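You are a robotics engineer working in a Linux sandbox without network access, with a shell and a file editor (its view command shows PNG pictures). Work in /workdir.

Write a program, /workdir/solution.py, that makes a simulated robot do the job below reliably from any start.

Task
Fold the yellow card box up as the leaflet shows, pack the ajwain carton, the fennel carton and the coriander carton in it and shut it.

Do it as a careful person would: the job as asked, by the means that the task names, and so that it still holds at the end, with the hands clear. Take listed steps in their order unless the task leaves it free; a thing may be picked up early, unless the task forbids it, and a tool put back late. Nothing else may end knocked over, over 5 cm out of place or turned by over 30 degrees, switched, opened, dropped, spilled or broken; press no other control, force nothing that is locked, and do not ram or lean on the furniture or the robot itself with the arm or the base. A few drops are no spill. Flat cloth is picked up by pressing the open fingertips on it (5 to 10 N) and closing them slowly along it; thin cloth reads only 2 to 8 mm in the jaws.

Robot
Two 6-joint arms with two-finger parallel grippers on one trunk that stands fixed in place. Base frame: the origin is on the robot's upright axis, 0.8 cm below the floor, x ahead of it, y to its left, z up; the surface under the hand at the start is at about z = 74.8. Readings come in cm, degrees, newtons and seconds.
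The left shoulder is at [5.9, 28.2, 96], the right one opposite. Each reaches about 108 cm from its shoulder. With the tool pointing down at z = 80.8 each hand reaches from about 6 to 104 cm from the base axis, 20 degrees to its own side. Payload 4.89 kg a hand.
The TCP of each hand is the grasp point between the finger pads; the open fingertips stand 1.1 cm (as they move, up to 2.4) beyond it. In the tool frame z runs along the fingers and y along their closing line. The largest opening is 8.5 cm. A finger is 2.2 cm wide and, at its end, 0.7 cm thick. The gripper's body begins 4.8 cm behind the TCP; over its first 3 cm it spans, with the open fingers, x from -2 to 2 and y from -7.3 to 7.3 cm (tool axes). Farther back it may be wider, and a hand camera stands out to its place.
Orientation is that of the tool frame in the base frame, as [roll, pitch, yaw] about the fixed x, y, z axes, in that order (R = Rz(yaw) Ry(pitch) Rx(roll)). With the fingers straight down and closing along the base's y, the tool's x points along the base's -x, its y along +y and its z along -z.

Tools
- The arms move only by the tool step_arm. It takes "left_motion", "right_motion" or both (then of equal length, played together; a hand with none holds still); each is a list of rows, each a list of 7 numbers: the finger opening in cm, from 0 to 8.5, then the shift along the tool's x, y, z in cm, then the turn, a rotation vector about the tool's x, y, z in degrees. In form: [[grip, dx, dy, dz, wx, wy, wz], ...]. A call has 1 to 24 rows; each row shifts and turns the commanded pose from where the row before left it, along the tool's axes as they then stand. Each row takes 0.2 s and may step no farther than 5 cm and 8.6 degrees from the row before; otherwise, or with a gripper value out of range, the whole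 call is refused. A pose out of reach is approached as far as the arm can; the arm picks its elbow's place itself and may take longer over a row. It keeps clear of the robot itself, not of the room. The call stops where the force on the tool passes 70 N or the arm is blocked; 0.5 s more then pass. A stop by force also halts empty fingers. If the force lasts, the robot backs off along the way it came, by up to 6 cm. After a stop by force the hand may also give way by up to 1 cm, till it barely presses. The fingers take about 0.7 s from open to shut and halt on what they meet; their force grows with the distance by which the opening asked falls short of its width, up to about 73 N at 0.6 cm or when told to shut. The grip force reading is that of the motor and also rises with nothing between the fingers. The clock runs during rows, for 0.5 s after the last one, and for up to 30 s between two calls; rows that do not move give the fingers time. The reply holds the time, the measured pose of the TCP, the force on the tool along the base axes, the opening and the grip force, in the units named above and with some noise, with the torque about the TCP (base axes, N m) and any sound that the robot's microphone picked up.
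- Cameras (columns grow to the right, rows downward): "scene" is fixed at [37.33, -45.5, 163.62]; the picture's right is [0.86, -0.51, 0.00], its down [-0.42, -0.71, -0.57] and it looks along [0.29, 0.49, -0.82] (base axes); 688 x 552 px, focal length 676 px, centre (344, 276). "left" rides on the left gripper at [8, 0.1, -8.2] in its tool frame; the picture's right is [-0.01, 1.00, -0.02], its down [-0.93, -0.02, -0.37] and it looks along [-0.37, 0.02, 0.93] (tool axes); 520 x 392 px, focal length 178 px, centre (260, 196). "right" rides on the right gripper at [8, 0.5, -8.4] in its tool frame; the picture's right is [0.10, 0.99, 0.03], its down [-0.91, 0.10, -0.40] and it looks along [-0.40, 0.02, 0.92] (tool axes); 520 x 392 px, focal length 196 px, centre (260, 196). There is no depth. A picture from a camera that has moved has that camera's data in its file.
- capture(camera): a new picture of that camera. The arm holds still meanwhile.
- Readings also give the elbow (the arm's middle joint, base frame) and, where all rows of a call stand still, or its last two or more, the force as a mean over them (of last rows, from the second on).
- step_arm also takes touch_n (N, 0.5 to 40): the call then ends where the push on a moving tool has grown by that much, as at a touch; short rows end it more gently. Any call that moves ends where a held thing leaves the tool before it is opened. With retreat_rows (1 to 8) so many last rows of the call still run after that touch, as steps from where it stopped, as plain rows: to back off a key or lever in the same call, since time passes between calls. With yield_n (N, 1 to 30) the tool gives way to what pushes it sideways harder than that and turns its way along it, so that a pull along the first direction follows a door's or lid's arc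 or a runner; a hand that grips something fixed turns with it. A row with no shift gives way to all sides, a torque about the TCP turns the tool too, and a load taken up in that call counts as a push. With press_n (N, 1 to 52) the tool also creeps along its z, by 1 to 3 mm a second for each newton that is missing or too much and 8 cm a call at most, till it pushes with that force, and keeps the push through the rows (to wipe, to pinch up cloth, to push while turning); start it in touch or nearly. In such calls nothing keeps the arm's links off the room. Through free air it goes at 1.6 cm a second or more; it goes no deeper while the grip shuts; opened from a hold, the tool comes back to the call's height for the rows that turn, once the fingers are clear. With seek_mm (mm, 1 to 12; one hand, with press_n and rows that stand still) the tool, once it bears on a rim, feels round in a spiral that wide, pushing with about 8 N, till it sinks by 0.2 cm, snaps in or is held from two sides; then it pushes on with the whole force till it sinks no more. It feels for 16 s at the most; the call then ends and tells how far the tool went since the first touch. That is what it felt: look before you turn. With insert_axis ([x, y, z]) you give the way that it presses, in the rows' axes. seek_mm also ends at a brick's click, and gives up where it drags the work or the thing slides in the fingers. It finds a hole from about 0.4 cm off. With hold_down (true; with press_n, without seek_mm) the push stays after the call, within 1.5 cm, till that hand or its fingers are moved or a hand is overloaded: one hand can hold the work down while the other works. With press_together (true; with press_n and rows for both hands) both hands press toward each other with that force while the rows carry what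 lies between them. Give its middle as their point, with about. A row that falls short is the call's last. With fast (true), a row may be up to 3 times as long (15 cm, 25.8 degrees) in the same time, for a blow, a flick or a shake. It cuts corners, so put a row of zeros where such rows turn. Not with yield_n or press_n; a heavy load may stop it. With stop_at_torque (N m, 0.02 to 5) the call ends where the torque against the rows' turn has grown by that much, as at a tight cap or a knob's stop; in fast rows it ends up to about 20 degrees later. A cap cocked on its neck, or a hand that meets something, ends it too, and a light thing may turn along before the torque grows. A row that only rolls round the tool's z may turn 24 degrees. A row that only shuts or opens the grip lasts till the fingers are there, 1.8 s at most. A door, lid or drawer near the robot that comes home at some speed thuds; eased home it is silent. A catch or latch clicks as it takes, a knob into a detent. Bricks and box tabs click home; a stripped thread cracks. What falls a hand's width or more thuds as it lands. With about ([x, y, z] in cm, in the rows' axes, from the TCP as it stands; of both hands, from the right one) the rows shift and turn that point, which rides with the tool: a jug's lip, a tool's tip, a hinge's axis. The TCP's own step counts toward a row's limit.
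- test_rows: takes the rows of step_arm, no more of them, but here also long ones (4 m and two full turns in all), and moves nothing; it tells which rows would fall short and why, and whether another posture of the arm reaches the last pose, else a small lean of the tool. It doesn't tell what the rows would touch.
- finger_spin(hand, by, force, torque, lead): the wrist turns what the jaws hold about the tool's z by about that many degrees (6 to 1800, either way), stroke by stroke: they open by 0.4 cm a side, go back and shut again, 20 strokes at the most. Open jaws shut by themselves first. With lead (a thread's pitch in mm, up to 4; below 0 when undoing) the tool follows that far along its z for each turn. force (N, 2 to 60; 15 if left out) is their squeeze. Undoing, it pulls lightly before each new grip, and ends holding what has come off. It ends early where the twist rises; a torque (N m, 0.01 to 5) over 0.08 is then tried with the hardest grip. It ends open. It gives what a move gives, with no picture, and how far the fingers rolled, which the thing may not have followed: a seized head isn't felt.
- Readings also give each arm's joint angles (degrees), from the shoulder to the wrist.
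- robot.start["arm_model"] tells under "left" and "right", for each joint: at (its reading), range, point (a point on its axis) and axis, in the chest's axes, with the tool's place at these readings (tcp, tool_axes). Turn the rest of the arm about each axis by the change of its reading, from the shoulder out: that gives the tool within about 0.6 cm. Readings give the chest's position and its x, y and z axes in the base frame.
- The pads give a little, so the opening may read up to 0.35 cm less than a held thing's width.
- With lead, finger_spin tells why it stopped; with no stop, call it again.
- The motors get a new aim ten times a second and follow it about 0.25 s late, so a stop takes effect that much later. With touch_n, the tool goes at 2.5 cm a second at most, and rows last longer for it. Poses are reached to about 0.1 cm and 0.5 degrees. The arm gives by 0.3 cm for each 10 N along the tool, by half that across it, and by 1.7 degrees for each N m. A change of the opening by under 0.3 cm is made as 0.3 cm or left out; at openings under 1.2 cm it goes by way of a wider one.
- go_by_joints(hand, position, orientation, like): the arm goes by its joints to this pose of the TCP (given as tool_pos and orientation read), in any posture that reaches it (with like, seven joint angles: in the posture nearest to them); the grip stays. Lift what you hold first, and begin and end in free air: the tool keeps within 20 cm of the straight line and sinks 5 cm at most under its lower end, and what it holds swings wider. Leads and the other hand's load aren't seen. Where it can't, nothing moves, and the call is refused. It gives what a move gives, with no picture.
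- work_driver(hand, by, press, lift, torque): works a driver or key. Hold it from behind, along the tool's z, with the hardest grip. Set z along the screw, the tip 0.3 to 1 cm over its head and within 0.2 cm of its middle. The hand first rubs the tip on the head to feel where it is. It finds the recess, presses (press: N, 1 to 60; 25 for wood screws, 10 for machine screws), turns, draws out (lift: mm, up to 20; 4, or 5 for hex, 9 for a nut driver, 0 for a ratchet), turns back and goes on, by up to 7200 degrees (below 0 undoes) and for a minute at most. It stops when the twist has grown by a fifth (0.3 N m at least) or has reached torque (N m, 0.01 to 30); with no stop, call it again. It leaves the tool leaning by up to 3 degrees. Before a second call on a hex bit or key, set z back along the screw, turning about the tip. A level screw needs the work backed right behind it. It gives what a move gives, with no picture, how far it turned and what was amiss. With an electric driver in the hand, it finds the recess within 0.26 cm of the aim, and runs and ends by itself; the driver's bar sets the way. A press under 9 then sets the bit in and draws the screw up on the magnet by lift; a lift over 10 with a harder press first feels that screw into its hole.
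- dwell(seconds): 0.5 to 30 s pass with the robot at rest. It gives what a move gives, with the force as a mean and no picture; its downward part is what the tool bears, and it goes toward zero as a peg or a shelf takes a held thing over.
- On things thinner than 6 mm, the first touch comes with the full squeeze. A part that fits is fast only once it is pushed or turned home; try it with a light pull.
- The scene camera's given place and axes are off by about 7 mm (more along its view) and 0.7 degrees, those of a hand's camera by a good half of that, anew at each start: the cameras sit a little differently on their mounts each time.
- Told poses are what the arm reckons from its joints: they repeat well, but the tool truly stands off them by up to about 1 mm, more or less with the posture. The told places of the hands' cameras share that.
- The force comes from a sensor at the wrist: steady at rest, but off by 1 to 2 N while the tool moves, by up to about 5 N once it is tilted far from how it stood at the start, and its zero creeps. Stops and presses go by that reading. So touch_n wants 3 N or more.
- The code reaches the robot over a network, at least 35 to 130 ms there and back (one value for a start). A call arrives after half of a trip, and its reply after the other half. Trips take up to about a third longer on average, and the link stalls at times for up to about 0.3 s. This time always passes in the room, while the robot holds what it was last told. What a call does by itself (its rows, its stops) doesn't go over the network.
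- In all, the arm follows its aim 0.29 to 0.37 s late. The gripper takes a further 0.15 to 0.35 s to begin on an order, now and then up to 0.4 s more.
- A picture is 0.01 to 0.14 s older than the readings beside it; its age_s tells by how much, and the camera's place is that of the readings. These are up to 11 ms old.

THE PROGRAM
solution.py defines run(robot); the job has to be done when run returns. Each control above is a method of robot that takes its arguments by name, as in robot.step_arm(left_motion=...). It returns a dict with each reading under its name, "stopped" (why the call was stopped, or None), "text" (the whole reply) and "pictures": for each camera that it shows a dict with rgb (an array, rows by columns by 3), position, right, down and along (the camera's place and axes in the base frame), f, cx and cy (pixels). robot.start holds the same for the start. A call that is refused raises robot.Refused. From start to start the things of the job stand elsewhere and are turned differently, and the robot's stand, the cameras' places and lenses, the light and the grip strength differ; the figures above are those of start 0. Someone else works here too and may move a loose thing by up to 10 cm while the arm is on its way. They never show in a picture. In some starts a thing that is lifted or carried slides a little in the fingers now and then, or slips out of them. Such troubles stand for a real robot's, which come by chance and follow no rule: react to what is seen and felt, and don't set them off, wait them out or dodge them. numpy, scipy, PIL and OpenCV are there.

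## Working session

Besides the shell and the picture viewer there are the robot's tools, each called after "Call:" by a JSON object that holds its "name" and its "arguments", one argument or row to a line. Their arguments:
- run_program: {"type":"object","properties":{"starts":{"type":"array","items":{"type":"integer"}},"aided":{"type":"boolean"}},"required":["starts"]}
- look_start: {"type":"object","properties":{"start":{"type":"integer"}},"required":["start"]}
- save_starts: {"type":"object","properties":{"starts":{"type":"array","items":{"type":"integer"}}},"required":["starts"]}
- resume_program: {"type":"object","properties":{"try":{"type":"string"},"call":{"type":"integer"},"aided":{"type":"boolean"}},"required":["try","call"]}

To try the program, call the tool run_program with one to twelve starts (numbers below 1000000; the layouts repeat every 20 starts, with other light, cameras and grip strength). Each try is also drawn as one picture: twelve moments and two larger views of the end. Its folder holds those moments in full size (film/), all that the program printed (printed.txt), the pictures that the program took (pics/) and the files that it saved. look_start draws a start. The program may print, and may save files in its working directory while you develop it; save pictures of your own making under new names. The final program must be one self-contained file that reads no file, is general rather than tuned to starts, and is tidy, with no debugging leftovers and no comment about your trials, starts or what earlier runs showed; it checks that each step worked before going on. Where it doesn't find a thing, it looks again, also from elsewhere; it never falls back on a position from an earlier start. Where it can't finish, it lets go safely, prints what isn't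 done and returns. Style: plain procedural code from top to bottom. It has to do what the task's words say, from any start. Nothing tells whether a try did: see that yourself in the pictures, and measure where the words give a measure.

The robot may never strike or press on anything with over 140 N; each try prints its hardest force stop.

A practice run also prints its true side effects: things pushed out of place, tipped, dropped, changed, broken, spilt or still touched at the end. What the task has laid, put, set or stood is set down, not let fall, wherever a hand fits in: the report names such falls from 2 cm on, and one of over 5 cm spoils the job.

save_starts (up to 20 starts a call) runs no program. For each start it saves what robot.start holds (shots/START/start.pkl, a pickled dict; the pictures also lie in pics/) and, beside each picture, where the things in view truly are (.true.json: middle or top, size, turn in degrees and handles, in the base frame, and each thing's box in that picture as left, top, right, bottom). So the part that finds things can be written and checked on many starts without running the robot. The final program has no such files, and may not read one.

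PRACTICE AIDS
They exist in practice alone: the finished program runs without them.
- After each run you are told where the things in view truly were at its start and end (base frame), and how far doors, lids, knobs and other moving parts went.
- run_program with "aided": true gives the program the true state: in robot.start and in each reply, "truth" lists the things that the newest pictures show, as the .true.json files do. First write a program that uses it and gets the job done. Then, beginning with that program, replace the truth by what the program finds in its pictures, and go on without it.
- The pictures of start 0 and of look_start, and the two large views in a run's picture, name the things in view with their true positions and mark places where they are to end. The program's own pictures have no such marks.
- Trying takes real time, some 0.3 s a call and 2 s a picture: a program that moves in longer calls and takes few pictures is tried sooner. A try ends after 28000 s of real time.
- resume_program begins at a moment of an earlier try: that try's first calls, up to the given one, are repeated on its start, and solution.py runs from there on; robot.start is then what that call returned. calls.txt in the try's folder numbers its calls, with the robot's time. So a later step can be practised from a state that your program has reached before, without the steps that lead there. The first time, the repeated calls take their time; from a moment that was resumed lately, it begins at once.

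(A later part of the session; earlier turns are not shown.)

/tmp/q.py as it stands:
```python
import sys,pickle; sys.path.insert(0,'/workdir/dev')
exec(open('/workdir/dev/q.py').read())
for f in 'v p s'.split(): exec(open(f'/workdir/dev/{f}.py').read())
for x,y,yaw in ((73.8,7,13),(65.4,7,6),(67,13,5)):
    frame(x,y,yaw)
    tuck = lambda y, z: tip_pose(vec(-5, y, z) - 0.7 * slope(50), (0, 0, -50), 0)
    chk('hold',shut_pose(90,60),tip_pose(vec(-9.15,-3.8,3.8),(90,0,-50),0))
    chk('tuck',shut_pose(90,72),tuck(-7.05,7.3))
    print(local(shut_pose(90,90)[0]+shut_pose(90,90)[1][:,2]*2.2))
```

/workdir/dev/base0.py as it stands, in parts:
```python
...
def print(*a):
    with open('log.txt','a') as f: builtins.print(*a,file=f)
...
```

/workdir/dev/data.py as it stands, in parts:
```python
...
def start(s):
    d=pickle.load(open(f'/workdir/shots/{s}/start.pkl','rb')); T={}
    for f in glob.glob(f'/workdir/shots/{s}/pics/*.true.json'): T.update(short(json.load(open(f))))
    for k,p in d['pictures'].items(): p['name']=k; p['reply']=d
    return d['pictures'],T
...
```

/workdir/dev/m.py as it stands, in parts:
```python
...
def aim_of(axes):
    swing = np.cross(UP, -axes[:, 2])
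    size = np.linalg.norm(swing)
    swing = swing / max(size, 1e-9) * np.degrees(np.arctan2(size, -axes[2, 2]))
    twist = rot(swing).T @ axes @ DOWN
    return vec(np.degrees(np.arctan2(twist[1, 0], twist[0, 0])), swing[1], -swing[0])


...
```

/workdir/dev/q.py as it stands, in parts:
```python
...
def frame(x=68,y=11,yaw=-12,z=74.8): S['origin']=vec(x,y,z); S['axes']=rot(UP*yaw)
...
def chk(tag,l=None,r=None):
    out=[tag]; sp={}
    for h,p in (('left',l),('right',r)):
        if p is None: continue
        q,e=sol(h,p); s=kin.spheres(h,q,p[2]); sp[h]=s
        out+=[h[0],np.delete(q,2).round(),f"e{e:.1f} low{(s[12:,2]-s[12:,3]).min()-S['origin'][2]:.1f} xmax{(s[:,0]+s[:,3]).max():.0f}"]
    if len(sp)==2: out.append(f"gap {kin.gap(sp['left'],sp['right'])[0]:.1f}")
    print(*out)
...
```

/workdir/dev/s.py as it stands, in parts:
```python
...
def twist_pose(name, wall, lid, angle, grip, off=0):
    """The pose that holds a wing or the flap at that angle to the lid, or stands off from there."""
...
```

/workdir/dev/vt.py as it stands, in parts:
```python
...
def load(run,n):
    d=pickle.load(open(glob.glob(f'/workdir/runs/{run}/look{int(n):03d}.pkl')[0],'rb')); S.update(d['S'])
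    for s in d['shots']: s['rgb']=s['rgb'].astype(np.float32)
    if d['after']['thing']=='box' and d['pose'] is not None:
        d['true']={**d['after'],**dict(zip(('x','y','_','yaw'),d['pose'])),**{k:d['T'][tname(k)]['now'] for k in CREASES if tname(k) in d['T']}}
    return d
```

```bash
cd /workdir; cat dev/kin.py dev/q.py; grep -h -E "shut [0-9]+ r|swung|pinched" runs/060_*/log.txt | cut -c1-120 | head -36; grep -h "tray room" runs/060_*/log.txt
```

```text
import numpy as np,pickle
from scipy.spatial.transform import Rotation as Rot
D0=pickle.load(open('/workdir/shots/0/start.pkl','rb'))
AM=D0['arm_model']; CH=np.array([0,0,96.])
def fk(h,q):
    m=AM[h]; R=np.eye(3); t=np.zeros(3); P=[];A=[]
    for i in range(7):
        p=np.array(m['point'][i]); a=np.array(m['axis'][i])
        P.append(R@p+t+CH); A.append(R@a)
        Ri=Rot.from_rotvec(a*np.radians(q[i]-m['at'][i])).as_matrix()
        t=t+R@(p-Ri@p); R=R@Ri
    return R@m['tcp']+t+CH, R@np.array(m['tool_axes']).T,np.array(P),np.array(A)
def ik(h,p,R,q=None,n=60):
    q=np.array(AM[h]['at'] if q is None else q,float); rg=np.array(AM[h]['range'])
    for _ in range(n):
        x,Rx,P,A=fk(h,q)
        e=np.r_[p-x,20*Rot.from_matrix(R@Rx.T).as_rotvec()]
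        if np.linalg.norm(e)<0.02: break
        J=np.vstack([np.cross(A,x-P).T,20*A.T])
        dq=np.degrees(J.T@np.linalg.solve(J@J.T+0.5*np.eye(6),e))
        q=np.clip(q+dq/max(1,abs(dq).max()/15),rg[:,0],rg[:,1])
    return q,np.linalg.norm(e)
def ext(g): return np.interp(g,[0,2,4,6,8.5],[2.37,2.39,2.21,1.88,1.07])
def hand_spheres(g):
    e=ext(g); s=[]
    for k in(1,-1):
        s+=[[0,k*(g/2+.3),e-.8,.9],[0,k*(g/2+.6),e-2.7,1.2],[0,k*(g/2+1.8),e-4.8,1.6],[0,k*(g/4+3.8),e/2-6,1.4],[0,k*5.8,-7-g/5,1.4],[0,k*(1+g/4),-5,2]]
    s+=[[0,0,-9.5,4.2],[0,0,-13,4],[0,0,-17,4],[0,0,-21,4.2],[0,0,-26,4.6],[8.3,0,-9.3,2.8],[-5,0,-9,1.8]]
    return np.array(s)
def spheres(h,q,g):
    x,R,P,A=fk(h,q); s=hand_spheres(g); s[:,:3]=s[:,:3]@R.T+x
    out=[s]
    w3=x-24.2*R[:,2]; lat=(P[5]-P[4]); lat/=np.linalg.norm(lat); f=(w3-P[5])/10
    for a,b,r in ((w3,P[5]-2*f,4.5),(P[5],P[4]-2*lat,4.5),(P[4],P[3],4.5),(P[3],P[3]+13*lat,6.5),(P[3]+13*lat,P[1],6)):
        n=int(np.linalg.norm(b-a)/3)+2
        out.append(np.c_[np.linspace(a,b,n),np.full(n,r)])
    return np.vstack(out)
def gap(a,b):
    d=np.linalg.norm(a[:,None,:3]-b[None,:,:3],axis=2)-a[:,None,3]-b[None,:,3]
    i=np.unravel_index(d.argmin(),d.shape); return d.min(),i
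if __name__=='__main__':
    D=np.diag([-1.,1,-1])
    for lean in (0,15,30,45):
        R=Rot.from_euler('x',lean,degrees=True).as_matrix()@Rot.from_euler('z',90,degrees=True).as_matrix()@D
        row=[]
        for x in (50,60,70,80,90):
            q=None
            for y in range(-10,80,2):
                q,e=ik('right',np.array([x,y,77.]),R,q)
                if e>0.1 or q[3]<15: break
            row.append((x,y-2))
        print(lean,row)
import sys; sys.path.insert(0,'/workdir/dev')
exec(open('/workdir/dev/m.py').read())
import kin
np.set_printoptions(suppress=True,linewidth=200,precision=1)
def frame(x=68,y=11,yaw=-12,z=74.8): S['origin']=vec(x,y,z); S['axes']=rot(UP*yaw)
def sol(h,pose):
    q=None
    a=aim_of(pose[1])
    for k in np.linspace(.2,1,5): q,e=kin.ik(h,pose[0],aim(*(a*k)),q)
    return q,e
def chk(tag,l=None,r=None):
    out=[tag]; sp={}
    for h,p in (('left',l),('right',r)):
        if p is None: continue
        q,e=sol(h,p); s=kin.spheres(h,q,p[2]); sp[h]=s
        out+=[h[0],np.delete(q,2).round(),f"e{e:.1f} low{(s[12:,2]-s[12:,3]).min()-S['origin'][2]:.1f} xmax{(s[:,0]+s[:,3]).max():.0f}"]
    if len(sp)==2: out.append(f"gap {kin.gap(sp['left'],sp['right'])[0]:.1f}")
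    print(*out)
frame()
469 swung r -2.77 -5.23 5.20 g5.6 F-2,0,2 wt=80 iw=8 | 0.2 0.1 0.0
479 pinched r -2.70 -5.84 1.60 g3.0 F1,1,4 wt=98 iw=49 ns=90 | 0.1 -0.1 0.4
488 shut 270 r -2.77 -7.89 1.94 g0.9 F3,3,0 wt=71 iw=109 | 0.1 -0.0 0.2
309 swung r -2.71 -5.10 5.36 g5.6 F-0,-1,2 wt=80 iw=8 | 0.0 0.1 -0.0
320 pinched r -2.70 -5.94 1.88 g2.8 F1,-1,7 wt=98 iw=50 ns=90 | -0.0 0.0 -0.0
330 shut 270 r -2.66 -7.73 2.38 g0.9 F1,2,5 wt=65 iw=114 | -0.0 0.1 -0.3
337 swung r -2.69 -5.31 5.33 g5.6 F-3,-1,2 wt=78 iw=8 | 0.1 0.1 -0.3
346 pinched r -2.61 -5.94 1.85 g3.0 F2,2,5 wt=98 iw=50 | 0.1 0.0 -0.5
356 shut 450 r -2.62 -7.83 2.34 g0.9 F-0,-1,5 wt=64 iw=116 | 0.1 0.0 0.0
265 swung r -2.65 -5.25 5.44 g5.6 F-1,-1,3 wt=77 iw=8 | 0.0 0.1 -0.2
276 pinched r -2.61 -5.86 1.78 g2.9 F0,0,6 wt=98 iw=49 | 0.1 0.1 -0.2
286 shut 450 r -2.67 -7.84 2.45 g0.9 F-2,0,5 wt=60 iw=119 | 0.1 0.1 0.2
358 swung r -2.70 -5.14 5.39 g5.6 F-1,-1,2 wt=77 iw=8 nfe=91 | 0.1 0.2 -0.6
368 pinched r -2.61 -5.94 1.83 g2.8 F1,2,6 wt=98 iw=52 | 0.1 0.2 -0.6
382 shut 630 r -2.66 -7.80 2.07 g0.9 F2,3,-0 wt=68 iw=112 | 0.1 0.1 -0.3
408 swung r -2.63 -5.25 5.35 g5.6 F2,-1,3 wt=78 iw=8 | 0.2 0.1 -0.1
418 pinched r -2.68 -5.97 1.64 g2.9 F-1,0,3 wt=97 iw=52 ns=90 | 0.2 0.0 -0.1
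426 shut 270 r -2.70 -7.69 1.96 g1.1 F-0,0,0 wt=80 iw=99 | 0.1 0.1 -0.1
312 swung r -2.66 -5.19 5.20 g5.7 F-1,0,-0 ns=77 | 0.0 0.1 -0.4
320 pinched r -2.75 -6.03 1.45 g2.9 F-1,1,0  | 0.0 0.1 -0.6
327 shut 270 r -2.69 -8.11 1.81 g0.5 F-0,1,-0  | 0.0 0.1 -0.3
346 shut 90 r -2.77 -7.81 1.87 g0.8 F-1,0,-1  | 0.1 0.1 -0.3
365 shut 90 r -2.76 -7.80 1.98 g0.8 F-1,1,0  | 0.1 0.1 -0.3
384 shut 90 r -2.74 -7.91 1.96 g0.8 F-1,1,0  | 0.1 0.1 -0.3
480 swung r -2.73 -5.29 5.22 g5.6 F-1,0,-1 ns=77 | 0.1 0.0 -0.1
488 pinched r -2.76 -6.09 1.48 g2.8 F-1,0,-0  | 0.0 0.0 -0.1
496 shut 270 r -2.72 -8.23 1.91 g0.5 F-1,0,-0  | 0.0 0.1 -0.3
515 shut 90 r -2.72 -7.96 1.95 g0.8 F-1,1,-0  | 0.1 0.1 -0.1
534 shut 90 r -2.79 -7.93 1.98 g0.8 F-1,1,-0  | 0.1 0.1 -0.1
553 shut 90 r -2.76 -7.88 2.03 g0.8 F-0,1,-0  | 0.0 0.1 -0.1
649 swung r -2.67 -5.13 5.16 g5.7 F-1,0,-0 ns=77 | -0.0 0.0 -0.2
658 pinched r -2.67 -5.96 1.45 g2.9 F-1,0,0  | -0.0 0.0 -0.1
664 shut 270 r -2.65 -8.07 1.82 g0.5 F-0,0,-0  | -0.0 0.0 -0.1
684 shut 90 r -2.62 -7.89 1.90 g0.8 F-1,1,-1  | -0.0 0.0 -0.1
703 shut 90 r -2.65 -7.84 1.95 g0.8 F-1,1,-0  | -0.0 0.1 0.0
723 shut 90 r -2.68 -7.83 1.96 g0.8 F-1,0,-0  | -0.0 0.1 0.1
  tray room -2.3 3.0 (57+8j) -4
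  tray room -5.7 3.0 (62.5+20j) 2
  tray room -14.3 2.8 (69.5+12j) 8
  tray room -0.6 3.0 (68-1j) 4
  tray room -6.4 3.0 (73.5+6j) 12
  tray room -0.9 3.4 (62.5+18j) 6
  tray room 1.1 3.4 (57.5+22j) -4
  tray room -0.3 3.1 (57.5+23j) -4
  tray room -5.1 3.2 (61.5+21j) 2
  tray room 2.1 3.0 (65.5+7j) 2
  tray room -1.4 3.2 (59.5+6j) -6
  tray room 1.5 3.0 (71+3j) 8
```

```bash
cd /workdir; python3 -c "
import pickle
d=pickle.load(open('shots/0/start.pkl','rb'))
print(d['arm_model'])"; grep -E "==|AGAIN|scan|planned" runs/060_start9/log.txt | cut -c1-160
```

```text
{'left': {'at': [0.49, 17.68, 0.0, 88.62, 106.29, 89.98, 0.49], 'range': [[-170.0, 170.0], [-95.0, 112.0], [0.0, 0.0], [2.0, 164.0], [-66.0, 273.0], [-170.0, 170.0], [-175.0, 175.0]], 'point': [[6.0, 42.0, 0.0], [5.88, 28.2, 0.0], [5.88, 28.2, 0.0], [18.9, 41.19, 40.49], [56.52, 40.87, 29.49], [56.42, 28.17, 29.49], [66.41, 28.08, 19.49]], 'axis': [[0.0, 0.0, -1.0], [0.0085, 1.0, 0.0], [0.0, 0.0, 0.0], [0.0085, 1.0, 0.0], [-0.0085, -1.0, 0.0], [1.0, -0.0085, -0.0002], [0.0002, 0.0003, 1.0]], 'slides': [False, False, False, False, False, False, False], 'tcp': [66.41, 28.08, 5.28], 'tool_axes': [[-1.0, -0.0001, 0.0002], [-0.0001, 1.0, -0.0003], [-0.0002, -0.0003, -1.0]]}, 'right': {'at': [-11.47, 16.31, 0.0, 82.02, 98.32, 90.0, -11.5], 'range': [[-170.0, 170.0], [-95.0, 112.0], [0.0, 0.0], [2.0, 164.0], [-66.0, 273.0], [-170.0, 170.0], [-175.0, 175.0]], 'point': [[6.0, -42.0, 0.0], [8.74, -28.48, 0.0], [8.74, -28.48, 0.0], [17.84, -43.69, 40.79], [55.85, -51.4, 35.11], [58.37, -38.95, 35.11], [68.17, -40.94, 25.11]], 'axis': [[0.0, 0.0, 1.0], [0.1989, 0.98, 0.0], [0.0, 0.0, 0.0], [0.1989, 0.98, 0.0], [-0.1989, -0.98, 0.0], [-0.98, 0.1989, 0.0001], [-0.0001, 0.0, -1.0]], 'slides': [False, False, False, False, False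, False, False], 'tcp': [68.17, -40.94, 10.9], 'tool_axes': [[-1.0, -0.0006, 0.0001], [-0.0006, 1.0, 0.0], [-0.0001, 0.0, -1.0]]}}
== 1 find the things t=0.0
== 2 bring the blank within reach t=21.2
  planned (74+9.9j) -10 3 left
  planned (73.3+8j) -9 2 left
  planned (73.3+6.9j) -8 2 left
  planned (72.9+3.9j) -8 2 left
  planned (69.9+5j) 6 1 left
  planned (69.9+5j) 6 1 left
  planned (69.2+3j) 5 1 left
  planned (70.2+3.8j) 7 1 left
== 3 fold the sides t=291.2
  scan near side [24]:99 [24]:99
  scan near side [78]:91 [77]:91
  scan far side [25]:91 [24]:87
  scan far side [76]:84 [76]:82
== 4 fold the ears t=362.8
  scan far back ear [70]:83 [81]:84
  scan near back ear [72]:106 [72]:109
  scan far front ear [70]:74 [71]:74
  scan near front ear [70]:62 [90]:63
== 5 fold the front wall t=443.4
  scan front wall [47, 16, 0]:176 [47, 16, 1]:187
== 6 fold the back wall t=521.7
  scan back wall [39]:117 [39]:106
== 7 fold the wings and the flap t=580.1
  scan near wing [88]:123 [81]:89
  scan far wing [89]:121 [89]:119
  scan flap [60]:119 [60]:119
== 8 pack the cartons t=661.7
== 9 shut the lid t=797.9
  scan lid [88, 89]:142 [89, 89]:146
== done t=854.8
```

```bash
cd /workdir; cat dev/t7.py; cat > dev/r2.py <<'E'
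exec(open('/workdir/dev/q.py').read())
for f in 'vps': exec(open(f'/workdir/dev/{f}.py').read())
for x,y,yaw in ((57.7,22.5,-5),(57,8,-4),(62.5,20,2),(59.5,6,-6),(71,3,8),(62,22,6),(57,28,0),(73,6,12)):
    frame(x,y,yaw)
    for n,a in (("far wing",0),("far wing",153),("near wing",0),("near wing",153),("flap",0),("flap",108)):
        p=twist_pose(n,36,0,a,0); chk(f"{x},{y},{yaw} {n}{a} {aim_of(p[1])}",p)
E
python3 dev/r2.py; sed -n '/== 2/,/== 3/p' runs/060_start9/log.txt | cut -c1-150
```

```text
exec(open('/workdir/dev/vt.py').read()); exec(open('/workdir/dev/needs.py').read())
import warnings; warnings.simplefilter('ignore')
rng=np.random.default_rng(0); ims=[]
PX=lambda w:(int((85-w.imag)*2.5),int((115-w.real)*2.5))
def outline(col):
    pts=np.array([PX(complex(*p[:2])) for f in faces(S['box'],vec(0,0,1000)) for p in f]); cv2.polylines(im,[cv2.convexHull(pts)],True,col,1,cv2.LINE_AA)
def push_blank(hand,spots,inward):
    c,e=S['planned']; c+=complex(*rng.normal(size=2))*.4; out.append(f"{hand[0]}{S['depth']}:{len(spots)}")
    cv2.polylines(im,[np.array([PX(w) for w in spots])],False,(255,255,255),2)
    set_box({**S['box'],'x':c.real,'y':c.imag,'yaw':np.angle(e,deg=True)+rng.normal()*1.5}); outline((255,255,0))
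def move_carton(name,spot,spin):
    out.append(f'park {name} {choose_grasp(S["cartons"][name])[0]}'); cv2.arrowedLine(im,PX(place(S['cartons'][name])),PX(spot),(0,0,255),1); S['cartons'][name].update(x=spot.real,y=spot.imag,yaw=spin)
def seek_box(): pass
for s in range(20):
    reset(); r=[r for r in data.SURVEY if int(r[9:])%20==s]
    P,T=data.start(s); sh=[V(P[h]) for h in HANDS]
    if r: sh=[V(data.shot(r[0],n)[0]) for n in range(1,7)]; T|=data.shot(r[0],1)[1]
    x,y,z,yaw=data.pose(T); set_box(fit(sh,dict(FLAT,x=x,y=y,z=z,yaw=yaw),MOUNT)); survey_table(sh)
    S['cartons']={k:dict(zip(('x','y','z','yaw','length','width','height'),(*T[k+' carton']['centre'][:2],z,T[k+' carton']['yaw'],*T[k+' carton']['size']))) for k in CARTONS}
    im=np.nan_to_num(np.nanmedian([np.dstack([plan_view(q,q['rgb'][...,k].copy(),z) for k in (2,1,0)]) for q in sh],axis=0)).astype(np.uint8)
    im=cv2.resize(im[::-1,::-1],None,fx=1.25,fy=1.25)
    for k,l in (('front',40),('leaflet',21),('end',25)): cv2.line(im,PX(S[k][0]+1j*l*S[k][1]),PX(S[k][0]-1j*l*S[k][1]),(0,255,0))
    out=[]; t=time.time()
    try: place_blank()
    except RuntimeError as e: out.append(e)
    outline((255,0,255)); cv2.putText(im,str(s),(5,25),0,.8,(0,0,255),2); ims.append(im)
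    print(s,*out,P4(S['box']).round()[[0,1,3]],round(room(blank_needs(),place(S['box']),turned(S['box']['yaw'])),1),[(g[0][0],round(np.hypot(*g[1][1:]))) for g in map(choose_grasp,S['cartons'].values())],f'{time.time()-t:.1f}s')
sheet(ims,5)
57.7,22.5,-5 far wing0 [-19.5  36.4  46.1] l [-24.  61.  42.  48.  66. -56.] e0.0 low12.6 xmax91
57.7,22.5,-5 far wing153 [-145.8  -23.4   39.9] l [ -35.   22.  117.  134.   44. -175.] e2.8 low15.2 xmax70
57.7,22.5,-5 near wing0 [  9.5 -27.9  51.7] l [-58.  10. 136. 106.  42. -67.] e0.0 low11.6 xmax50
57.7,22.5,-5 near wing153 [135.8  30.   35.2] l [-29.  30.  93.  78.  75. 101.] e0.0 low15.2 xmax72
57.7,22.5,-5 flap0 [-10.1  16.2  52.2] l [-37.  35.  85.  71.  61. -60.] e0.0 low15.2 xmax71
57.7,22.5,-5 flap108 [  0.1   6.9 -54.2] l [  3.  28. 107. 120. 143.  11.] e0.0 low15.2 xmax68
57,8,-4 far wing0 [-18.5  35.6  46.7] l [-14.  54.  56.  58.  58. -49.] e0.0 low12.6 xmax90
57,8,-4 far wing153 [-144.8  -24.1   39.5] l [ -21.   21.  125.  157.   45. -161.] e0.0 low15.2 xmax70
57,8,-4 near wing0 [ 10.5 -28.8  51.2] l [-43.   3. 152. 133.  34. -45.] e0.0 low11.6 xmax48
57,8,-4 near wing153 [136.8  29.3  35.8] l [-16.  25. 101.  85.  66. 111.] e0.0 low15.2 xmax70
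57,8,-4 flap0 [-9.1 15.3 52.4] l [-26.  28.  98.  82.  53. -50.] e0.0 low15.2 xmax70
57,8,-4 flap108 [  1.1   7.9 -54.1] l [ 17.  32.  95.  96. 138.  32.] e0.0 low15.2 xmax67
62.5,20,2 far wing0 [-12.5  30.5  50.2] l [-24.  61.  44.  51.  61. -51.] e0.0 low12.6 xmax91
62.5,20,2 far wing153 [-138.8  -28.1   36.8] l [ -32.   23.  119.  148.   44. -169.] e0.0 low15.2 xmax72
62.5,20,2 near wing0 [ 16.5 -34.   47.9] l [-54.   8. 143. 124.  36. -51.] e0.0 low11.6 xmax50
62.5,20,2 near wing153 [142.8  25.5  38.6] l [-27.  29.  94.  81.  69. 107.] e0.0 low15.2 xmax72
62.5,20,2 flap0 [-3.1  9.8 53.8] l [-36.  33.  89.  77.  56. -54.] e0.0 low15.2 xmax70
62.5,20,2 flap108 [  7.1  13.5 -52.9] l [  5.  32.  97. 104. 140.  24.] e0.0 low15.2 xmax72
59.5,6,-6 far wing0 [-20.5  37.2  45.4] l [-12.  60.  44.  53.  57. -48.] e0.0 low12.6 xmax94
59.5,6,-6 far wing153 [-146.8  -22.7   40.3] l [ -17.   25.  119.  157.   45. -159.] e0.0 low15.2 xmax73
59.5,6,-6 near wing0 [  8.5 -27.   52.2] l [-37.  10. 148. 142.  32. -36.] e0.0 low11.6 xmax52
59.5,6,-6 near wing153 [134.8  30.6  34.7] l [-13.  29.  94.  83.  65. 112.] e0.0 low15.2 xmax74
59.5,6,-6 flap0 [-11.1  17.1  51.9] l [-22.  32.  92.  81.  52. -49.] e0.0 low15.2 xmax74
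59.5,6,-6 flap108 [ -0.9   6.  -54.3] l [ 18.  35.  89.  94. 138.  31.] e0.0 low15.2 xmax70
71,3,8 far wing0 [-6.5 25.1 53.1] l [-13.  62.  43.  59.  48. -38.] e0.0 low12.6 xmax94
71,3,8 far wing153 [-132.8  -31.8   33.6] l [ -12.   31.  114.  174.   52. -135.] e0.0 low15.2 xmax77
71,3,8 near wing0 [ 22.5 -38.8  44.1] l [-21.  29. 146. 205.  37.  16.] e0.0 low11.6 xmax57
71,3,8 near wing153 [148.8  21.3  41.1] l [-11.  32.  92.  90.  56. 127.] e0.0 low15.2 xmax76
71,3,8 flap0 [ 2.9  4.1 54.5] l [-21.  31.  96.  96.  42. -32.] e0.0 low15.2 xmax75
71,3,8 flap108 [ 13.1  18.9 -51.2] l [ 17.  49.  62.  70. 130.  46.] e0.0 low15.2 xmax80
62,22,6 far wing0 [-8.5 27.  52.2] l [-27.  56.  52.  55.  60. -51.] e0.0 low12.6 xmax87
62,22,6 far wing153 [-134.8  -30.6   34.7] l [ -36.   21.  123.  150.   44. -168.] e0.0 low15.2 xmax69
62,22,6 near wing0 [ 20.5 -37.2  45.4] l [-59.   4. 147. 123.  36. -53.] e0.0 low11.6 xmax48
62,22,6 near wing153 [146.8  22.7  40.3] l [-31.  27.  98.  83.  69. 108.] e0.0 low15.2 xmax68
62,22,6 flap0 [ 0.9  6.  54.3] l [-40.  30.  94.  79.  55. -54.] e0.0 low15.2 xmax67
62,22,6 flap108 [ 11.1  17.1 -51.9] l [  3.  30.  99. 102. 140.  26.] e0.0 low15.2 xmax71
57,28,0 far wing0 [-14.5  32.3  49.1] l [-30.  58.  48.  51.  67. -57.] e0.0 low12.6 xmax87
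57,28,0 far wing153 [-140.8  -26.8   37.7] l [ -43.   20.  120.  132.   44. -175.] e4.0 low15.2 xmax66
57,28,0 near wing0 [ 14.5 -32.3  49.1] l [-67.   9. 136. 103.  44. -71.] e0.0 low11.6 xmax46
57,28,0 near wing153 [140.8  26.8  37.7] l [-36.  28.  96.  79.  76. 100.] e0.0 low15.2 xmax68
57,28,0 flap0 [-5.1 11.6 53.4] l [-44.  34.  87.  72.  63. -61.] e0.0 low15.2 xmax66
57,28,0 flap108 [  5.1  11.6 -53.4] l [ -3.  25. 111. 124. 144.   9.] e0.0 low15.2 xmax66
73,6,12 far wing0 [-2.5 21.3 54.7] l [-16.  60.  46.  61.  47. -37.] e0.0 low12.6 xmax93
73,6,12 far wing153 [-128.8  -34.    31.3] l [ -14.   31.  115.  176.   53. -133.] e0.0 low15.2 xmax76
73,6,12 near wing0 [ 26.5 -41.8  41.3] l [-23.  29. 147. 209.  38.  20.] e0.0 low11.6 xmax57
73,6,12 near wing153 [152.8  18.4  42.5] l [-14.  31.  93.  92.  55. 128.] e0.0 low15.2 xmax76
73,6,12 flap0 [ 6.9  0.3 54.6] l [-23.  30.  98.  98.  42. -30.] e0.0 low15.2 xmax74
73,6,12 flap108 [ 17.1  22.5 -49.8] l [ 14.  49.  61.  69. 130.  47.] e0.0 low15.2 xmax82
== 2 bring the blank within reach t=21.2
  room -1.2 3.2 (70+12j) -10
27 look6 box a0.90 at 74.2,10.9,-10 err -0.0 0.1 0.0 0.0
  planned (74+9.9j) -10 3 left
38 look7 box a0.95 at 73.9,9.9,-10 err -0.0 0.0 0.0 0.1
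  room -1.3 3.2 (70+12j) -10
43 look8 ajwain a0.92 at 58.5,-15.2,-170 w4.27 err 0.1 0.2 -0 w4.2 tilt0
  near ajwain 0.87
  grip 4.37 0.1
  grip 4.35 0.7
  raised 23 5 [np.float64(1.0)]
  grip 4.33 0.5
  raised 22 3 [np.float64(1.0)]
  grip 4.31 0.1
  grip 4.29 0.1
  grip 4.27 0.0
  grip 4.25 0.1
  grip 4.23 0.1
  grip 4.21 0.0
  grip 4.19 0.0
  grip 4.17 0.1
  grip 4.15 1.0
  raised 21 -8 [np.float64(1.0)]
  grip 4.13 0.1
  grip 4.11 0.1
  grip 4.09 0.0
  grip 4.07 0.1
  grip 4.05 0.5
  raised 18 4 [np.float64(1.0)]
  grip 4.03 0.1
  grip 4.01 0.0
  grip 3.99 0.1
  grip 3.97 0.1
  grip 3.95 0.1
  grip 3.93 0.1
  grip 3.91 0.2
  grip 3.89 0.2
122 look9 ajwain a0.87 at 59.1,-15.0,-171 w4.24 err 0.2 0.1 0 w4.2 tilt0
  near ajwain 0.92
  grip 4.34 0.1
  grip 4.32 0.1
  grip 4.30 0.1
  grip 4.28 0.1
  grip 4.26 0.5
  raised 22 4 [np.float64(1.0)]
  grip 4.24 0.0
  grip 4.22 0.1
  grip 4.20 0.1
  grip 4.18 0.4
  grip 4.16 0.2
  grip 4.14 0.9
  raised 6 25 [np.float64(2.5)]
  carried 0.8
163 look10 ajwain a0.85 at 75.8,-34.8,-176 w4.28 err -0.0 0.1 0 w4.2 tilt0
166 look11 box a0.94 at 73.9,9.9,-10 err -0.0 0.0 0.0 0.1
  room -1.3 3.2 (70+12j) -10
172 look12 box a0.85 at 73.9,10.0,-10 err -0.0 0.1 0.0 0.2
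  planned (73.3+8j) -9 2 left
183 look13 box a0.95 at 73.5,7.9,-9 err 0.0 0.0 0.0 0.1
  room -1.4 3.1 (69+8j) -8
188 look14 box a0.88 at 73.5,7.9,-9 err -0.0 0.1 0.0 0.0
  planned (73.3+6.9j) -8 2 left
199 look15 box a0.94 at 73.4,6.8,-8 err 0.0 -0.0 0.0 0.0
  room -1.5 3.1 (69+8j) -8
204 look16 box a0.91 at 73.3,6.9,-8 err -0.0 0.1 0.0 0.1
  planned (72.9+3.9j) -8 2 left
215 look17 box a0.95 at 72.9,3.9,-8 err -0.0 0.0 0.0 -0.1
  room -2.2 3.3 (68+6j) -8
220 look18 box a0.84 at 72.9,4.0,-9 err 0.0 0.1 0.0 -0.2
  planned (69.9+5j) 6 1 left
231 look19 box a0.92 at 72.9,3.9,-8 err -0.0 0.0 0.0 -0.1
  room -2.1 3.3 (68+6j) -8
236 look20 box a0.89 at 72.9,4.0,-9 err 0.0 0.1 0.0 -0.4
  planned (69.9+5j) 6 1 left
247 look21 box a0.94 at 72.6,4.0,-7 err 0.0 0.0 0.0 -0.0
  room -1.6 3.2 (68.5+6j) -6
252 look22 box a0.89 at 72.6,4.1,-8 err 0.0 0.1 0.0 -0.3
  planned (69.2+3j) 5 1 left
263 look23 box a0.96 at 71.2,3.4,-1 err -0.0 0.0 0.0 -0.0
  room 0.7 3.1 (69+4j) 0
267 look24 box a0.89 at 71.2,3.5,-1 err -0.0 0.1 0.0 -0.3
  planned (70.2+3.8j) 7 1 left
278 look25 box a0.93 at 70.0,3.5,7 err 0.0 0.0 0.0 -0.0
  room 3.5 3.6 (70+4j) 6
291 look26 box a0.88 at 70.0,3.5,6 err 0.0 0.0 0.0 -0.3
291 look27 box a0.90 at 70.1,3.5,7 err 0.1 0.0 0.0 -0.1
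== 3 fold the sides t=291.2
```

```bash
cd /workdir; for d in runs/060_*; do echo "${d##*_}: $(grep -E '^  (near|grip|raised|carried)' $d/log.txt | sed 's/np.float64//; s/  grip //; s/  near /\n  /; s/  raised/ R/; s/  carried/ C/' | tr '\n' ';' | sed 's/;;/\n/g')"; done | cut -c1-420; head -3 runs/060_start9/calls.txt | cut -c1-300
```

```text
start11: ;  ajwain 0.0
  ajwain 0.78;4.18 0.0;4.16 0.1;4.14 0.2;4.12 0.1;4.10 0.1;4.08 0.3;4.06 0.1;4.04 0.0;4.02 0.6; R 15 -8 [(1.2)];4.00 0.1;3.98 0.1;3.96 0.1;3.94 0.1;3.92 0.2;3.90 0.2;3.88 0.0;3.86 0.1;3.84 0.1;3.82 0.1;3.80 0.0;3.78 0.0;3.76 0.0;3.74 2.0; R -7 13 [(2.7)]; C 2.5
  fennel 0.71;3.84 0.1;3.82 0.0;3.80 0.1;3.78 1.3; R -2 13 [(2.7)]; C 1.3
  coriander 0.74;3.88 0.0;3.86 0.1;3.84 0.2;3.82 0.0;3.80 0.0;3.78 0.1;3.76 0.4;3.74 2.1; R 1 12 [(2.7)]; C 1.6;
start13: ;  coriander 0.8;4.18 0.0;4.16 0.1;4.14 0.0;4.12 0.1;4.10 0.2;4.08 0.8; R -8 21 [(2.7)]; C 0.7
  ajwain 0.79;4.18 0.1;4.16 0.0;4.14 0.1;4.12 0.1;4.10 0.1;4.08 0.1;4.06 0.1;4.04 1.4; R -7 16 [(2.8)]; C 1.3
  fennel 0.78;4.14 0.0;4.12 0.1;4.10 0.1;4.08 1.4; R -4 17 [(2.7)]; C 0.9
  coriander 0.84;4.18 0.0;4.16 0.0;4.14 0.1;4.12 0.0;4.10 0.0;4.08 0.1;4.06 0.0;4.04 0.7; R -8 23 [(2.7)]; C 0.1;
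start16: ;  ajwain 0.81;4.05 0.3;4.03 0.0;4.01 0.2;3.99 0.0;3.97 0.0;3.95 0.0;3.93 0.2;3.91 0.0;3.89 0.0;3.87 0.0;3.85 0.1;3.83 0.1;3.81 0.1;3.79 0.3;3.77 2.9; R -3 7 [(2.5)]; C 3.2
  coriander 0.58;3.87 0.0;3.85 0.1;3.83 1.0; R -6 2 [(2.4)];3.81 0.4;3.79 1.7; R -5 3 [(2.4)]; C 1.9
  ajwain 0.84;3.89 0.1;3.87 0.0;3.85 0.7; R -8 5 [(2.5)]; C 0.0
  fennel 0.71;3.95 0.2;3.93 0.4;3.91 0.1;3.89 0.1;3.87 0.1;3.85 0.1;3.83 0.3;3.81 0.6; R -4 14 [(2.5)]; C 0.8
  coriander 0.81;3.91 0.1;3.89 0.1;3.87 0.0;3.85 0.0;3.83 0.0;3.81 0.0;3.79 0.0;3.77 2.6; R -7 12 [(2.5)]; C 2.4;
start17: ;  ajwain 0.0
  ajwain 0.72;4.10 0.0;4.08 0.2;4.06 0.0;4.04 0.1;4.02 0.0;4.00 0.0;3.98 0.0;3.96 0.1;3.94 0.1;3.92 0.4;3.90 1.1; R 2 15 [(2.6)]; C 0.7
  fennel 0.81;4.00 0.1;3.98 0.2;3.96 0.1;3.94 0.0;3.92 0.9; R -2 18 [(2.6)]; C 0.7
  coriander 0.85;4.02 0.0;4.00 0.1;3.98 0.1;3.96 0.1;3.94 0.2;3.92 0.0;3.90 1.2; R 1 18 [(2.6)]; C 0.8;
start19: ;  ajwain 0.85;4.15 0.1;4.13 0.0;4.11 0.0;4.09 0.2;4.07 0.2;4.05 0.6; R 5 12 [(2.6)]; C 0.8
  fennel 0.79;4.10 0.1;4.08 0.0;4.06 1.5; R 5 19 [(2.6)]; C 0.8
  coriander 0.91;4.14 0.0;4.12 0.0;4.10 0.0;4.08 0.3;4.06 0.8; R 5 18 [(2.6)]; C 0.7
  ajwain 0.83;4.16 0.1;4.14 0.0;4.12 0.1;4.10 0.0;4.08 0.1;4.06 1.3; R -7 19 [(2.6)]; C 0.8
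  fennel 0.74;4.16 0.0;4.14 0.1;4.12 0.0;4.10 0.0;4.08 0.2;4.06 0.1;4.04 0.1;4.02 1.1; R -1 15 [(2.5)]; C 0.7
  coriander 0.79;4.12 0.0;4.10 0.1;4.08 1.1; R 4 16 [(2.6)]; C 0.6;
start24: ;  ajwain 0.66;4.06 0.1;4.04 0.0;4.02 0.2;4.00 0.1;3.98 0.1;3.96 0.2;3.94 0.0;3.92 0.0;3.90 0.1;3.88 0.0;3.86 0.1;3.84 0.2;3.82 0.1;3.80 0.1;3.78 2.1; R 5 14 [(2.7)]; C 2.6
  ajwain 0.74;3.88 0.2;3.86 0.5; R 18 -2 [(1.2)];3.84 0.0;3.82 0.0;3.80 0.1;3.78 0.5; R 16 4 [(1.2)];3.76 1.4; R -7 16 [(2.7)]; C 2.3
  fennel 0.83;3.86 0.1;3.84 1.8; R -7 20 [(2.7)]; C 1.0
  coriander 0.85;3.94 0.1;3.92 0.0;3.90 0.1;3.88 0.1;3.86 0.1;3.84 0.0;3.82 0.0;3.80 2.4; R -5 16 [(2.7)]; C 1.9;
start28: 
start31: 
start33: ;  coriander 0.82;4.17 0.7; R 18 5 [(1.1)];4.15 0.0;4.13 0.2;4.11 0.3;4.09 0.1;4.07 0.3;4.05 1.1; R -5 21 [(2.6)]; C 1.4
  ajwain 0.89;4.15 0.4;4.13 0.1;4.11 1.0; R 2 19 [(2.6)]; C 0.6
  fennel 0.73;4.21 0.1;4.19 0.0;4.17 0.1;4.15 0.0;4.13 0.4;4.11 0.1;4.09 0.3;4.07 1.5; R 3 15 [(2.6)]; C 1.6
  coriander 0.82;4.17 0.2;4.15 0.1;4.13 0.2;4.11 0.1;4.09 0.1;4.07 1.9; R 2 11 [(2.6)]; C 2.1;
start6: ;  coriander 0.71;4.09 0.0;4.07 0.1;4.05 0.0;4.03 0.0;4.01 0.0;3.99 0.0;3.97 0.1;3.95 0.0;3.93 1.0; R -4 16 [(2.7)]; C 1.2
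  ajwain 0.69;4.03 0.1;4.01 0.1;3.99 0.1;3.97 0.0;3.95 0.0;3.93 0.3;3.91 0.4;3.89 0.2;3.87 2.2; R -3 7 [(2.7)]; C 2.7
  fennel 0.76;3.97 0.0;3.95 0.1;3.93 0.0;3.91 0.1;3.89 2.4; R -3 17 [(2.7)]; C 1.9
  coriander 0.86;3.99 0.1;3.97 0.0;3.95 0.4;3.93 0.3;3.91 1.6; R -7 9 [(2.7)]; C 1.3;
start66: ;  fennel 0.78;4.08 0.3;4.06 0.0;4.04 0.1;4.02 0.1;4.00 0.0;3.98 0.1;3.96 0.1;3.94 0.0;3.92 0.3;3.90 0.3;3.88 0.5; R 2 17 [(2.6)]; C 1.0
  ajwain 0.84;3.98 0.1;3.96 0.1;3.94 0.5; R -3 19 [(2.6)]; C 1.1
  fennel 0.71;4.04 0.0;4.02 0.2;4.00 0.1;3.98 0.1;3.96 0.3;3.94 0.5; R 15 -2 [(1.1)];3.92 0.0;3.90 0.6; R -4 14 [(2.7)]; C 0.5
  coriander 0.82;4.00 0.1;3.98 0.0;3.96 0.0;3.94 0.0;3.92 0.3;3.90 0.0;3.88 2.8; R -5 14 [(2.6)]; C 2.5;
start9: ;  ajwain 0.87;4.37 0.1;4.35 0.7; R 23 5 [(1.0)];4.33 0.5; R 22 3 [(1.0)];4.31 0.1;4.29 0.1;4.27 0.0;4.25 0.1;4.23 0.1;4.21 0.0;4.19 0.0;4.17 0.1;4.15 1.0; R 21 -8 [(1.0)];4.13 0.1;4.11 0.1;4.09 0.0;4.07 0.1;4.05 0.5; R 18 4 [(1.0)];4.03 0.1;4.01 0.0;3.99 0.1;3.97 0.1;3.95 0.1;3.93 0.1;3.91 0.2;3.89 0.2
  ajwain 0.92;4.34 0.1;4.32 0.1;4.30 0.1;4.28 0.1;4.26 0.5; R 22 4 [(1.0)];4.24 0.0;4.22 0.1;4.20 0.1;4.18 0.4;4.16 0.2;4.14 0.9; R 6 25 [(2.5)]; C 0.8
  ajwain 0.84;4.24 0.1;4.22 0.3;4.20 0.4;4.18 0.0;4.16 1.6; R 5 21 [(2.6)]; C 0.8
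  fennel 0.79;4.26 0.0;4.24 0.1;4.22 0.4;4.20 0.5; R 5 20 [(2.4)]; C 0.1
  coriander 0.91;4.30 0.1;4.28 0.1;4.26 0.0;4.24 0.0;4.22 0.1;4.20 0.1;4.18 0.1;4.16 0.5; R 2 23 [(2.6)]; C 0.5;
1 2.0 s step_arm
2 3.2 s dwell
3 3.3 s capture
```

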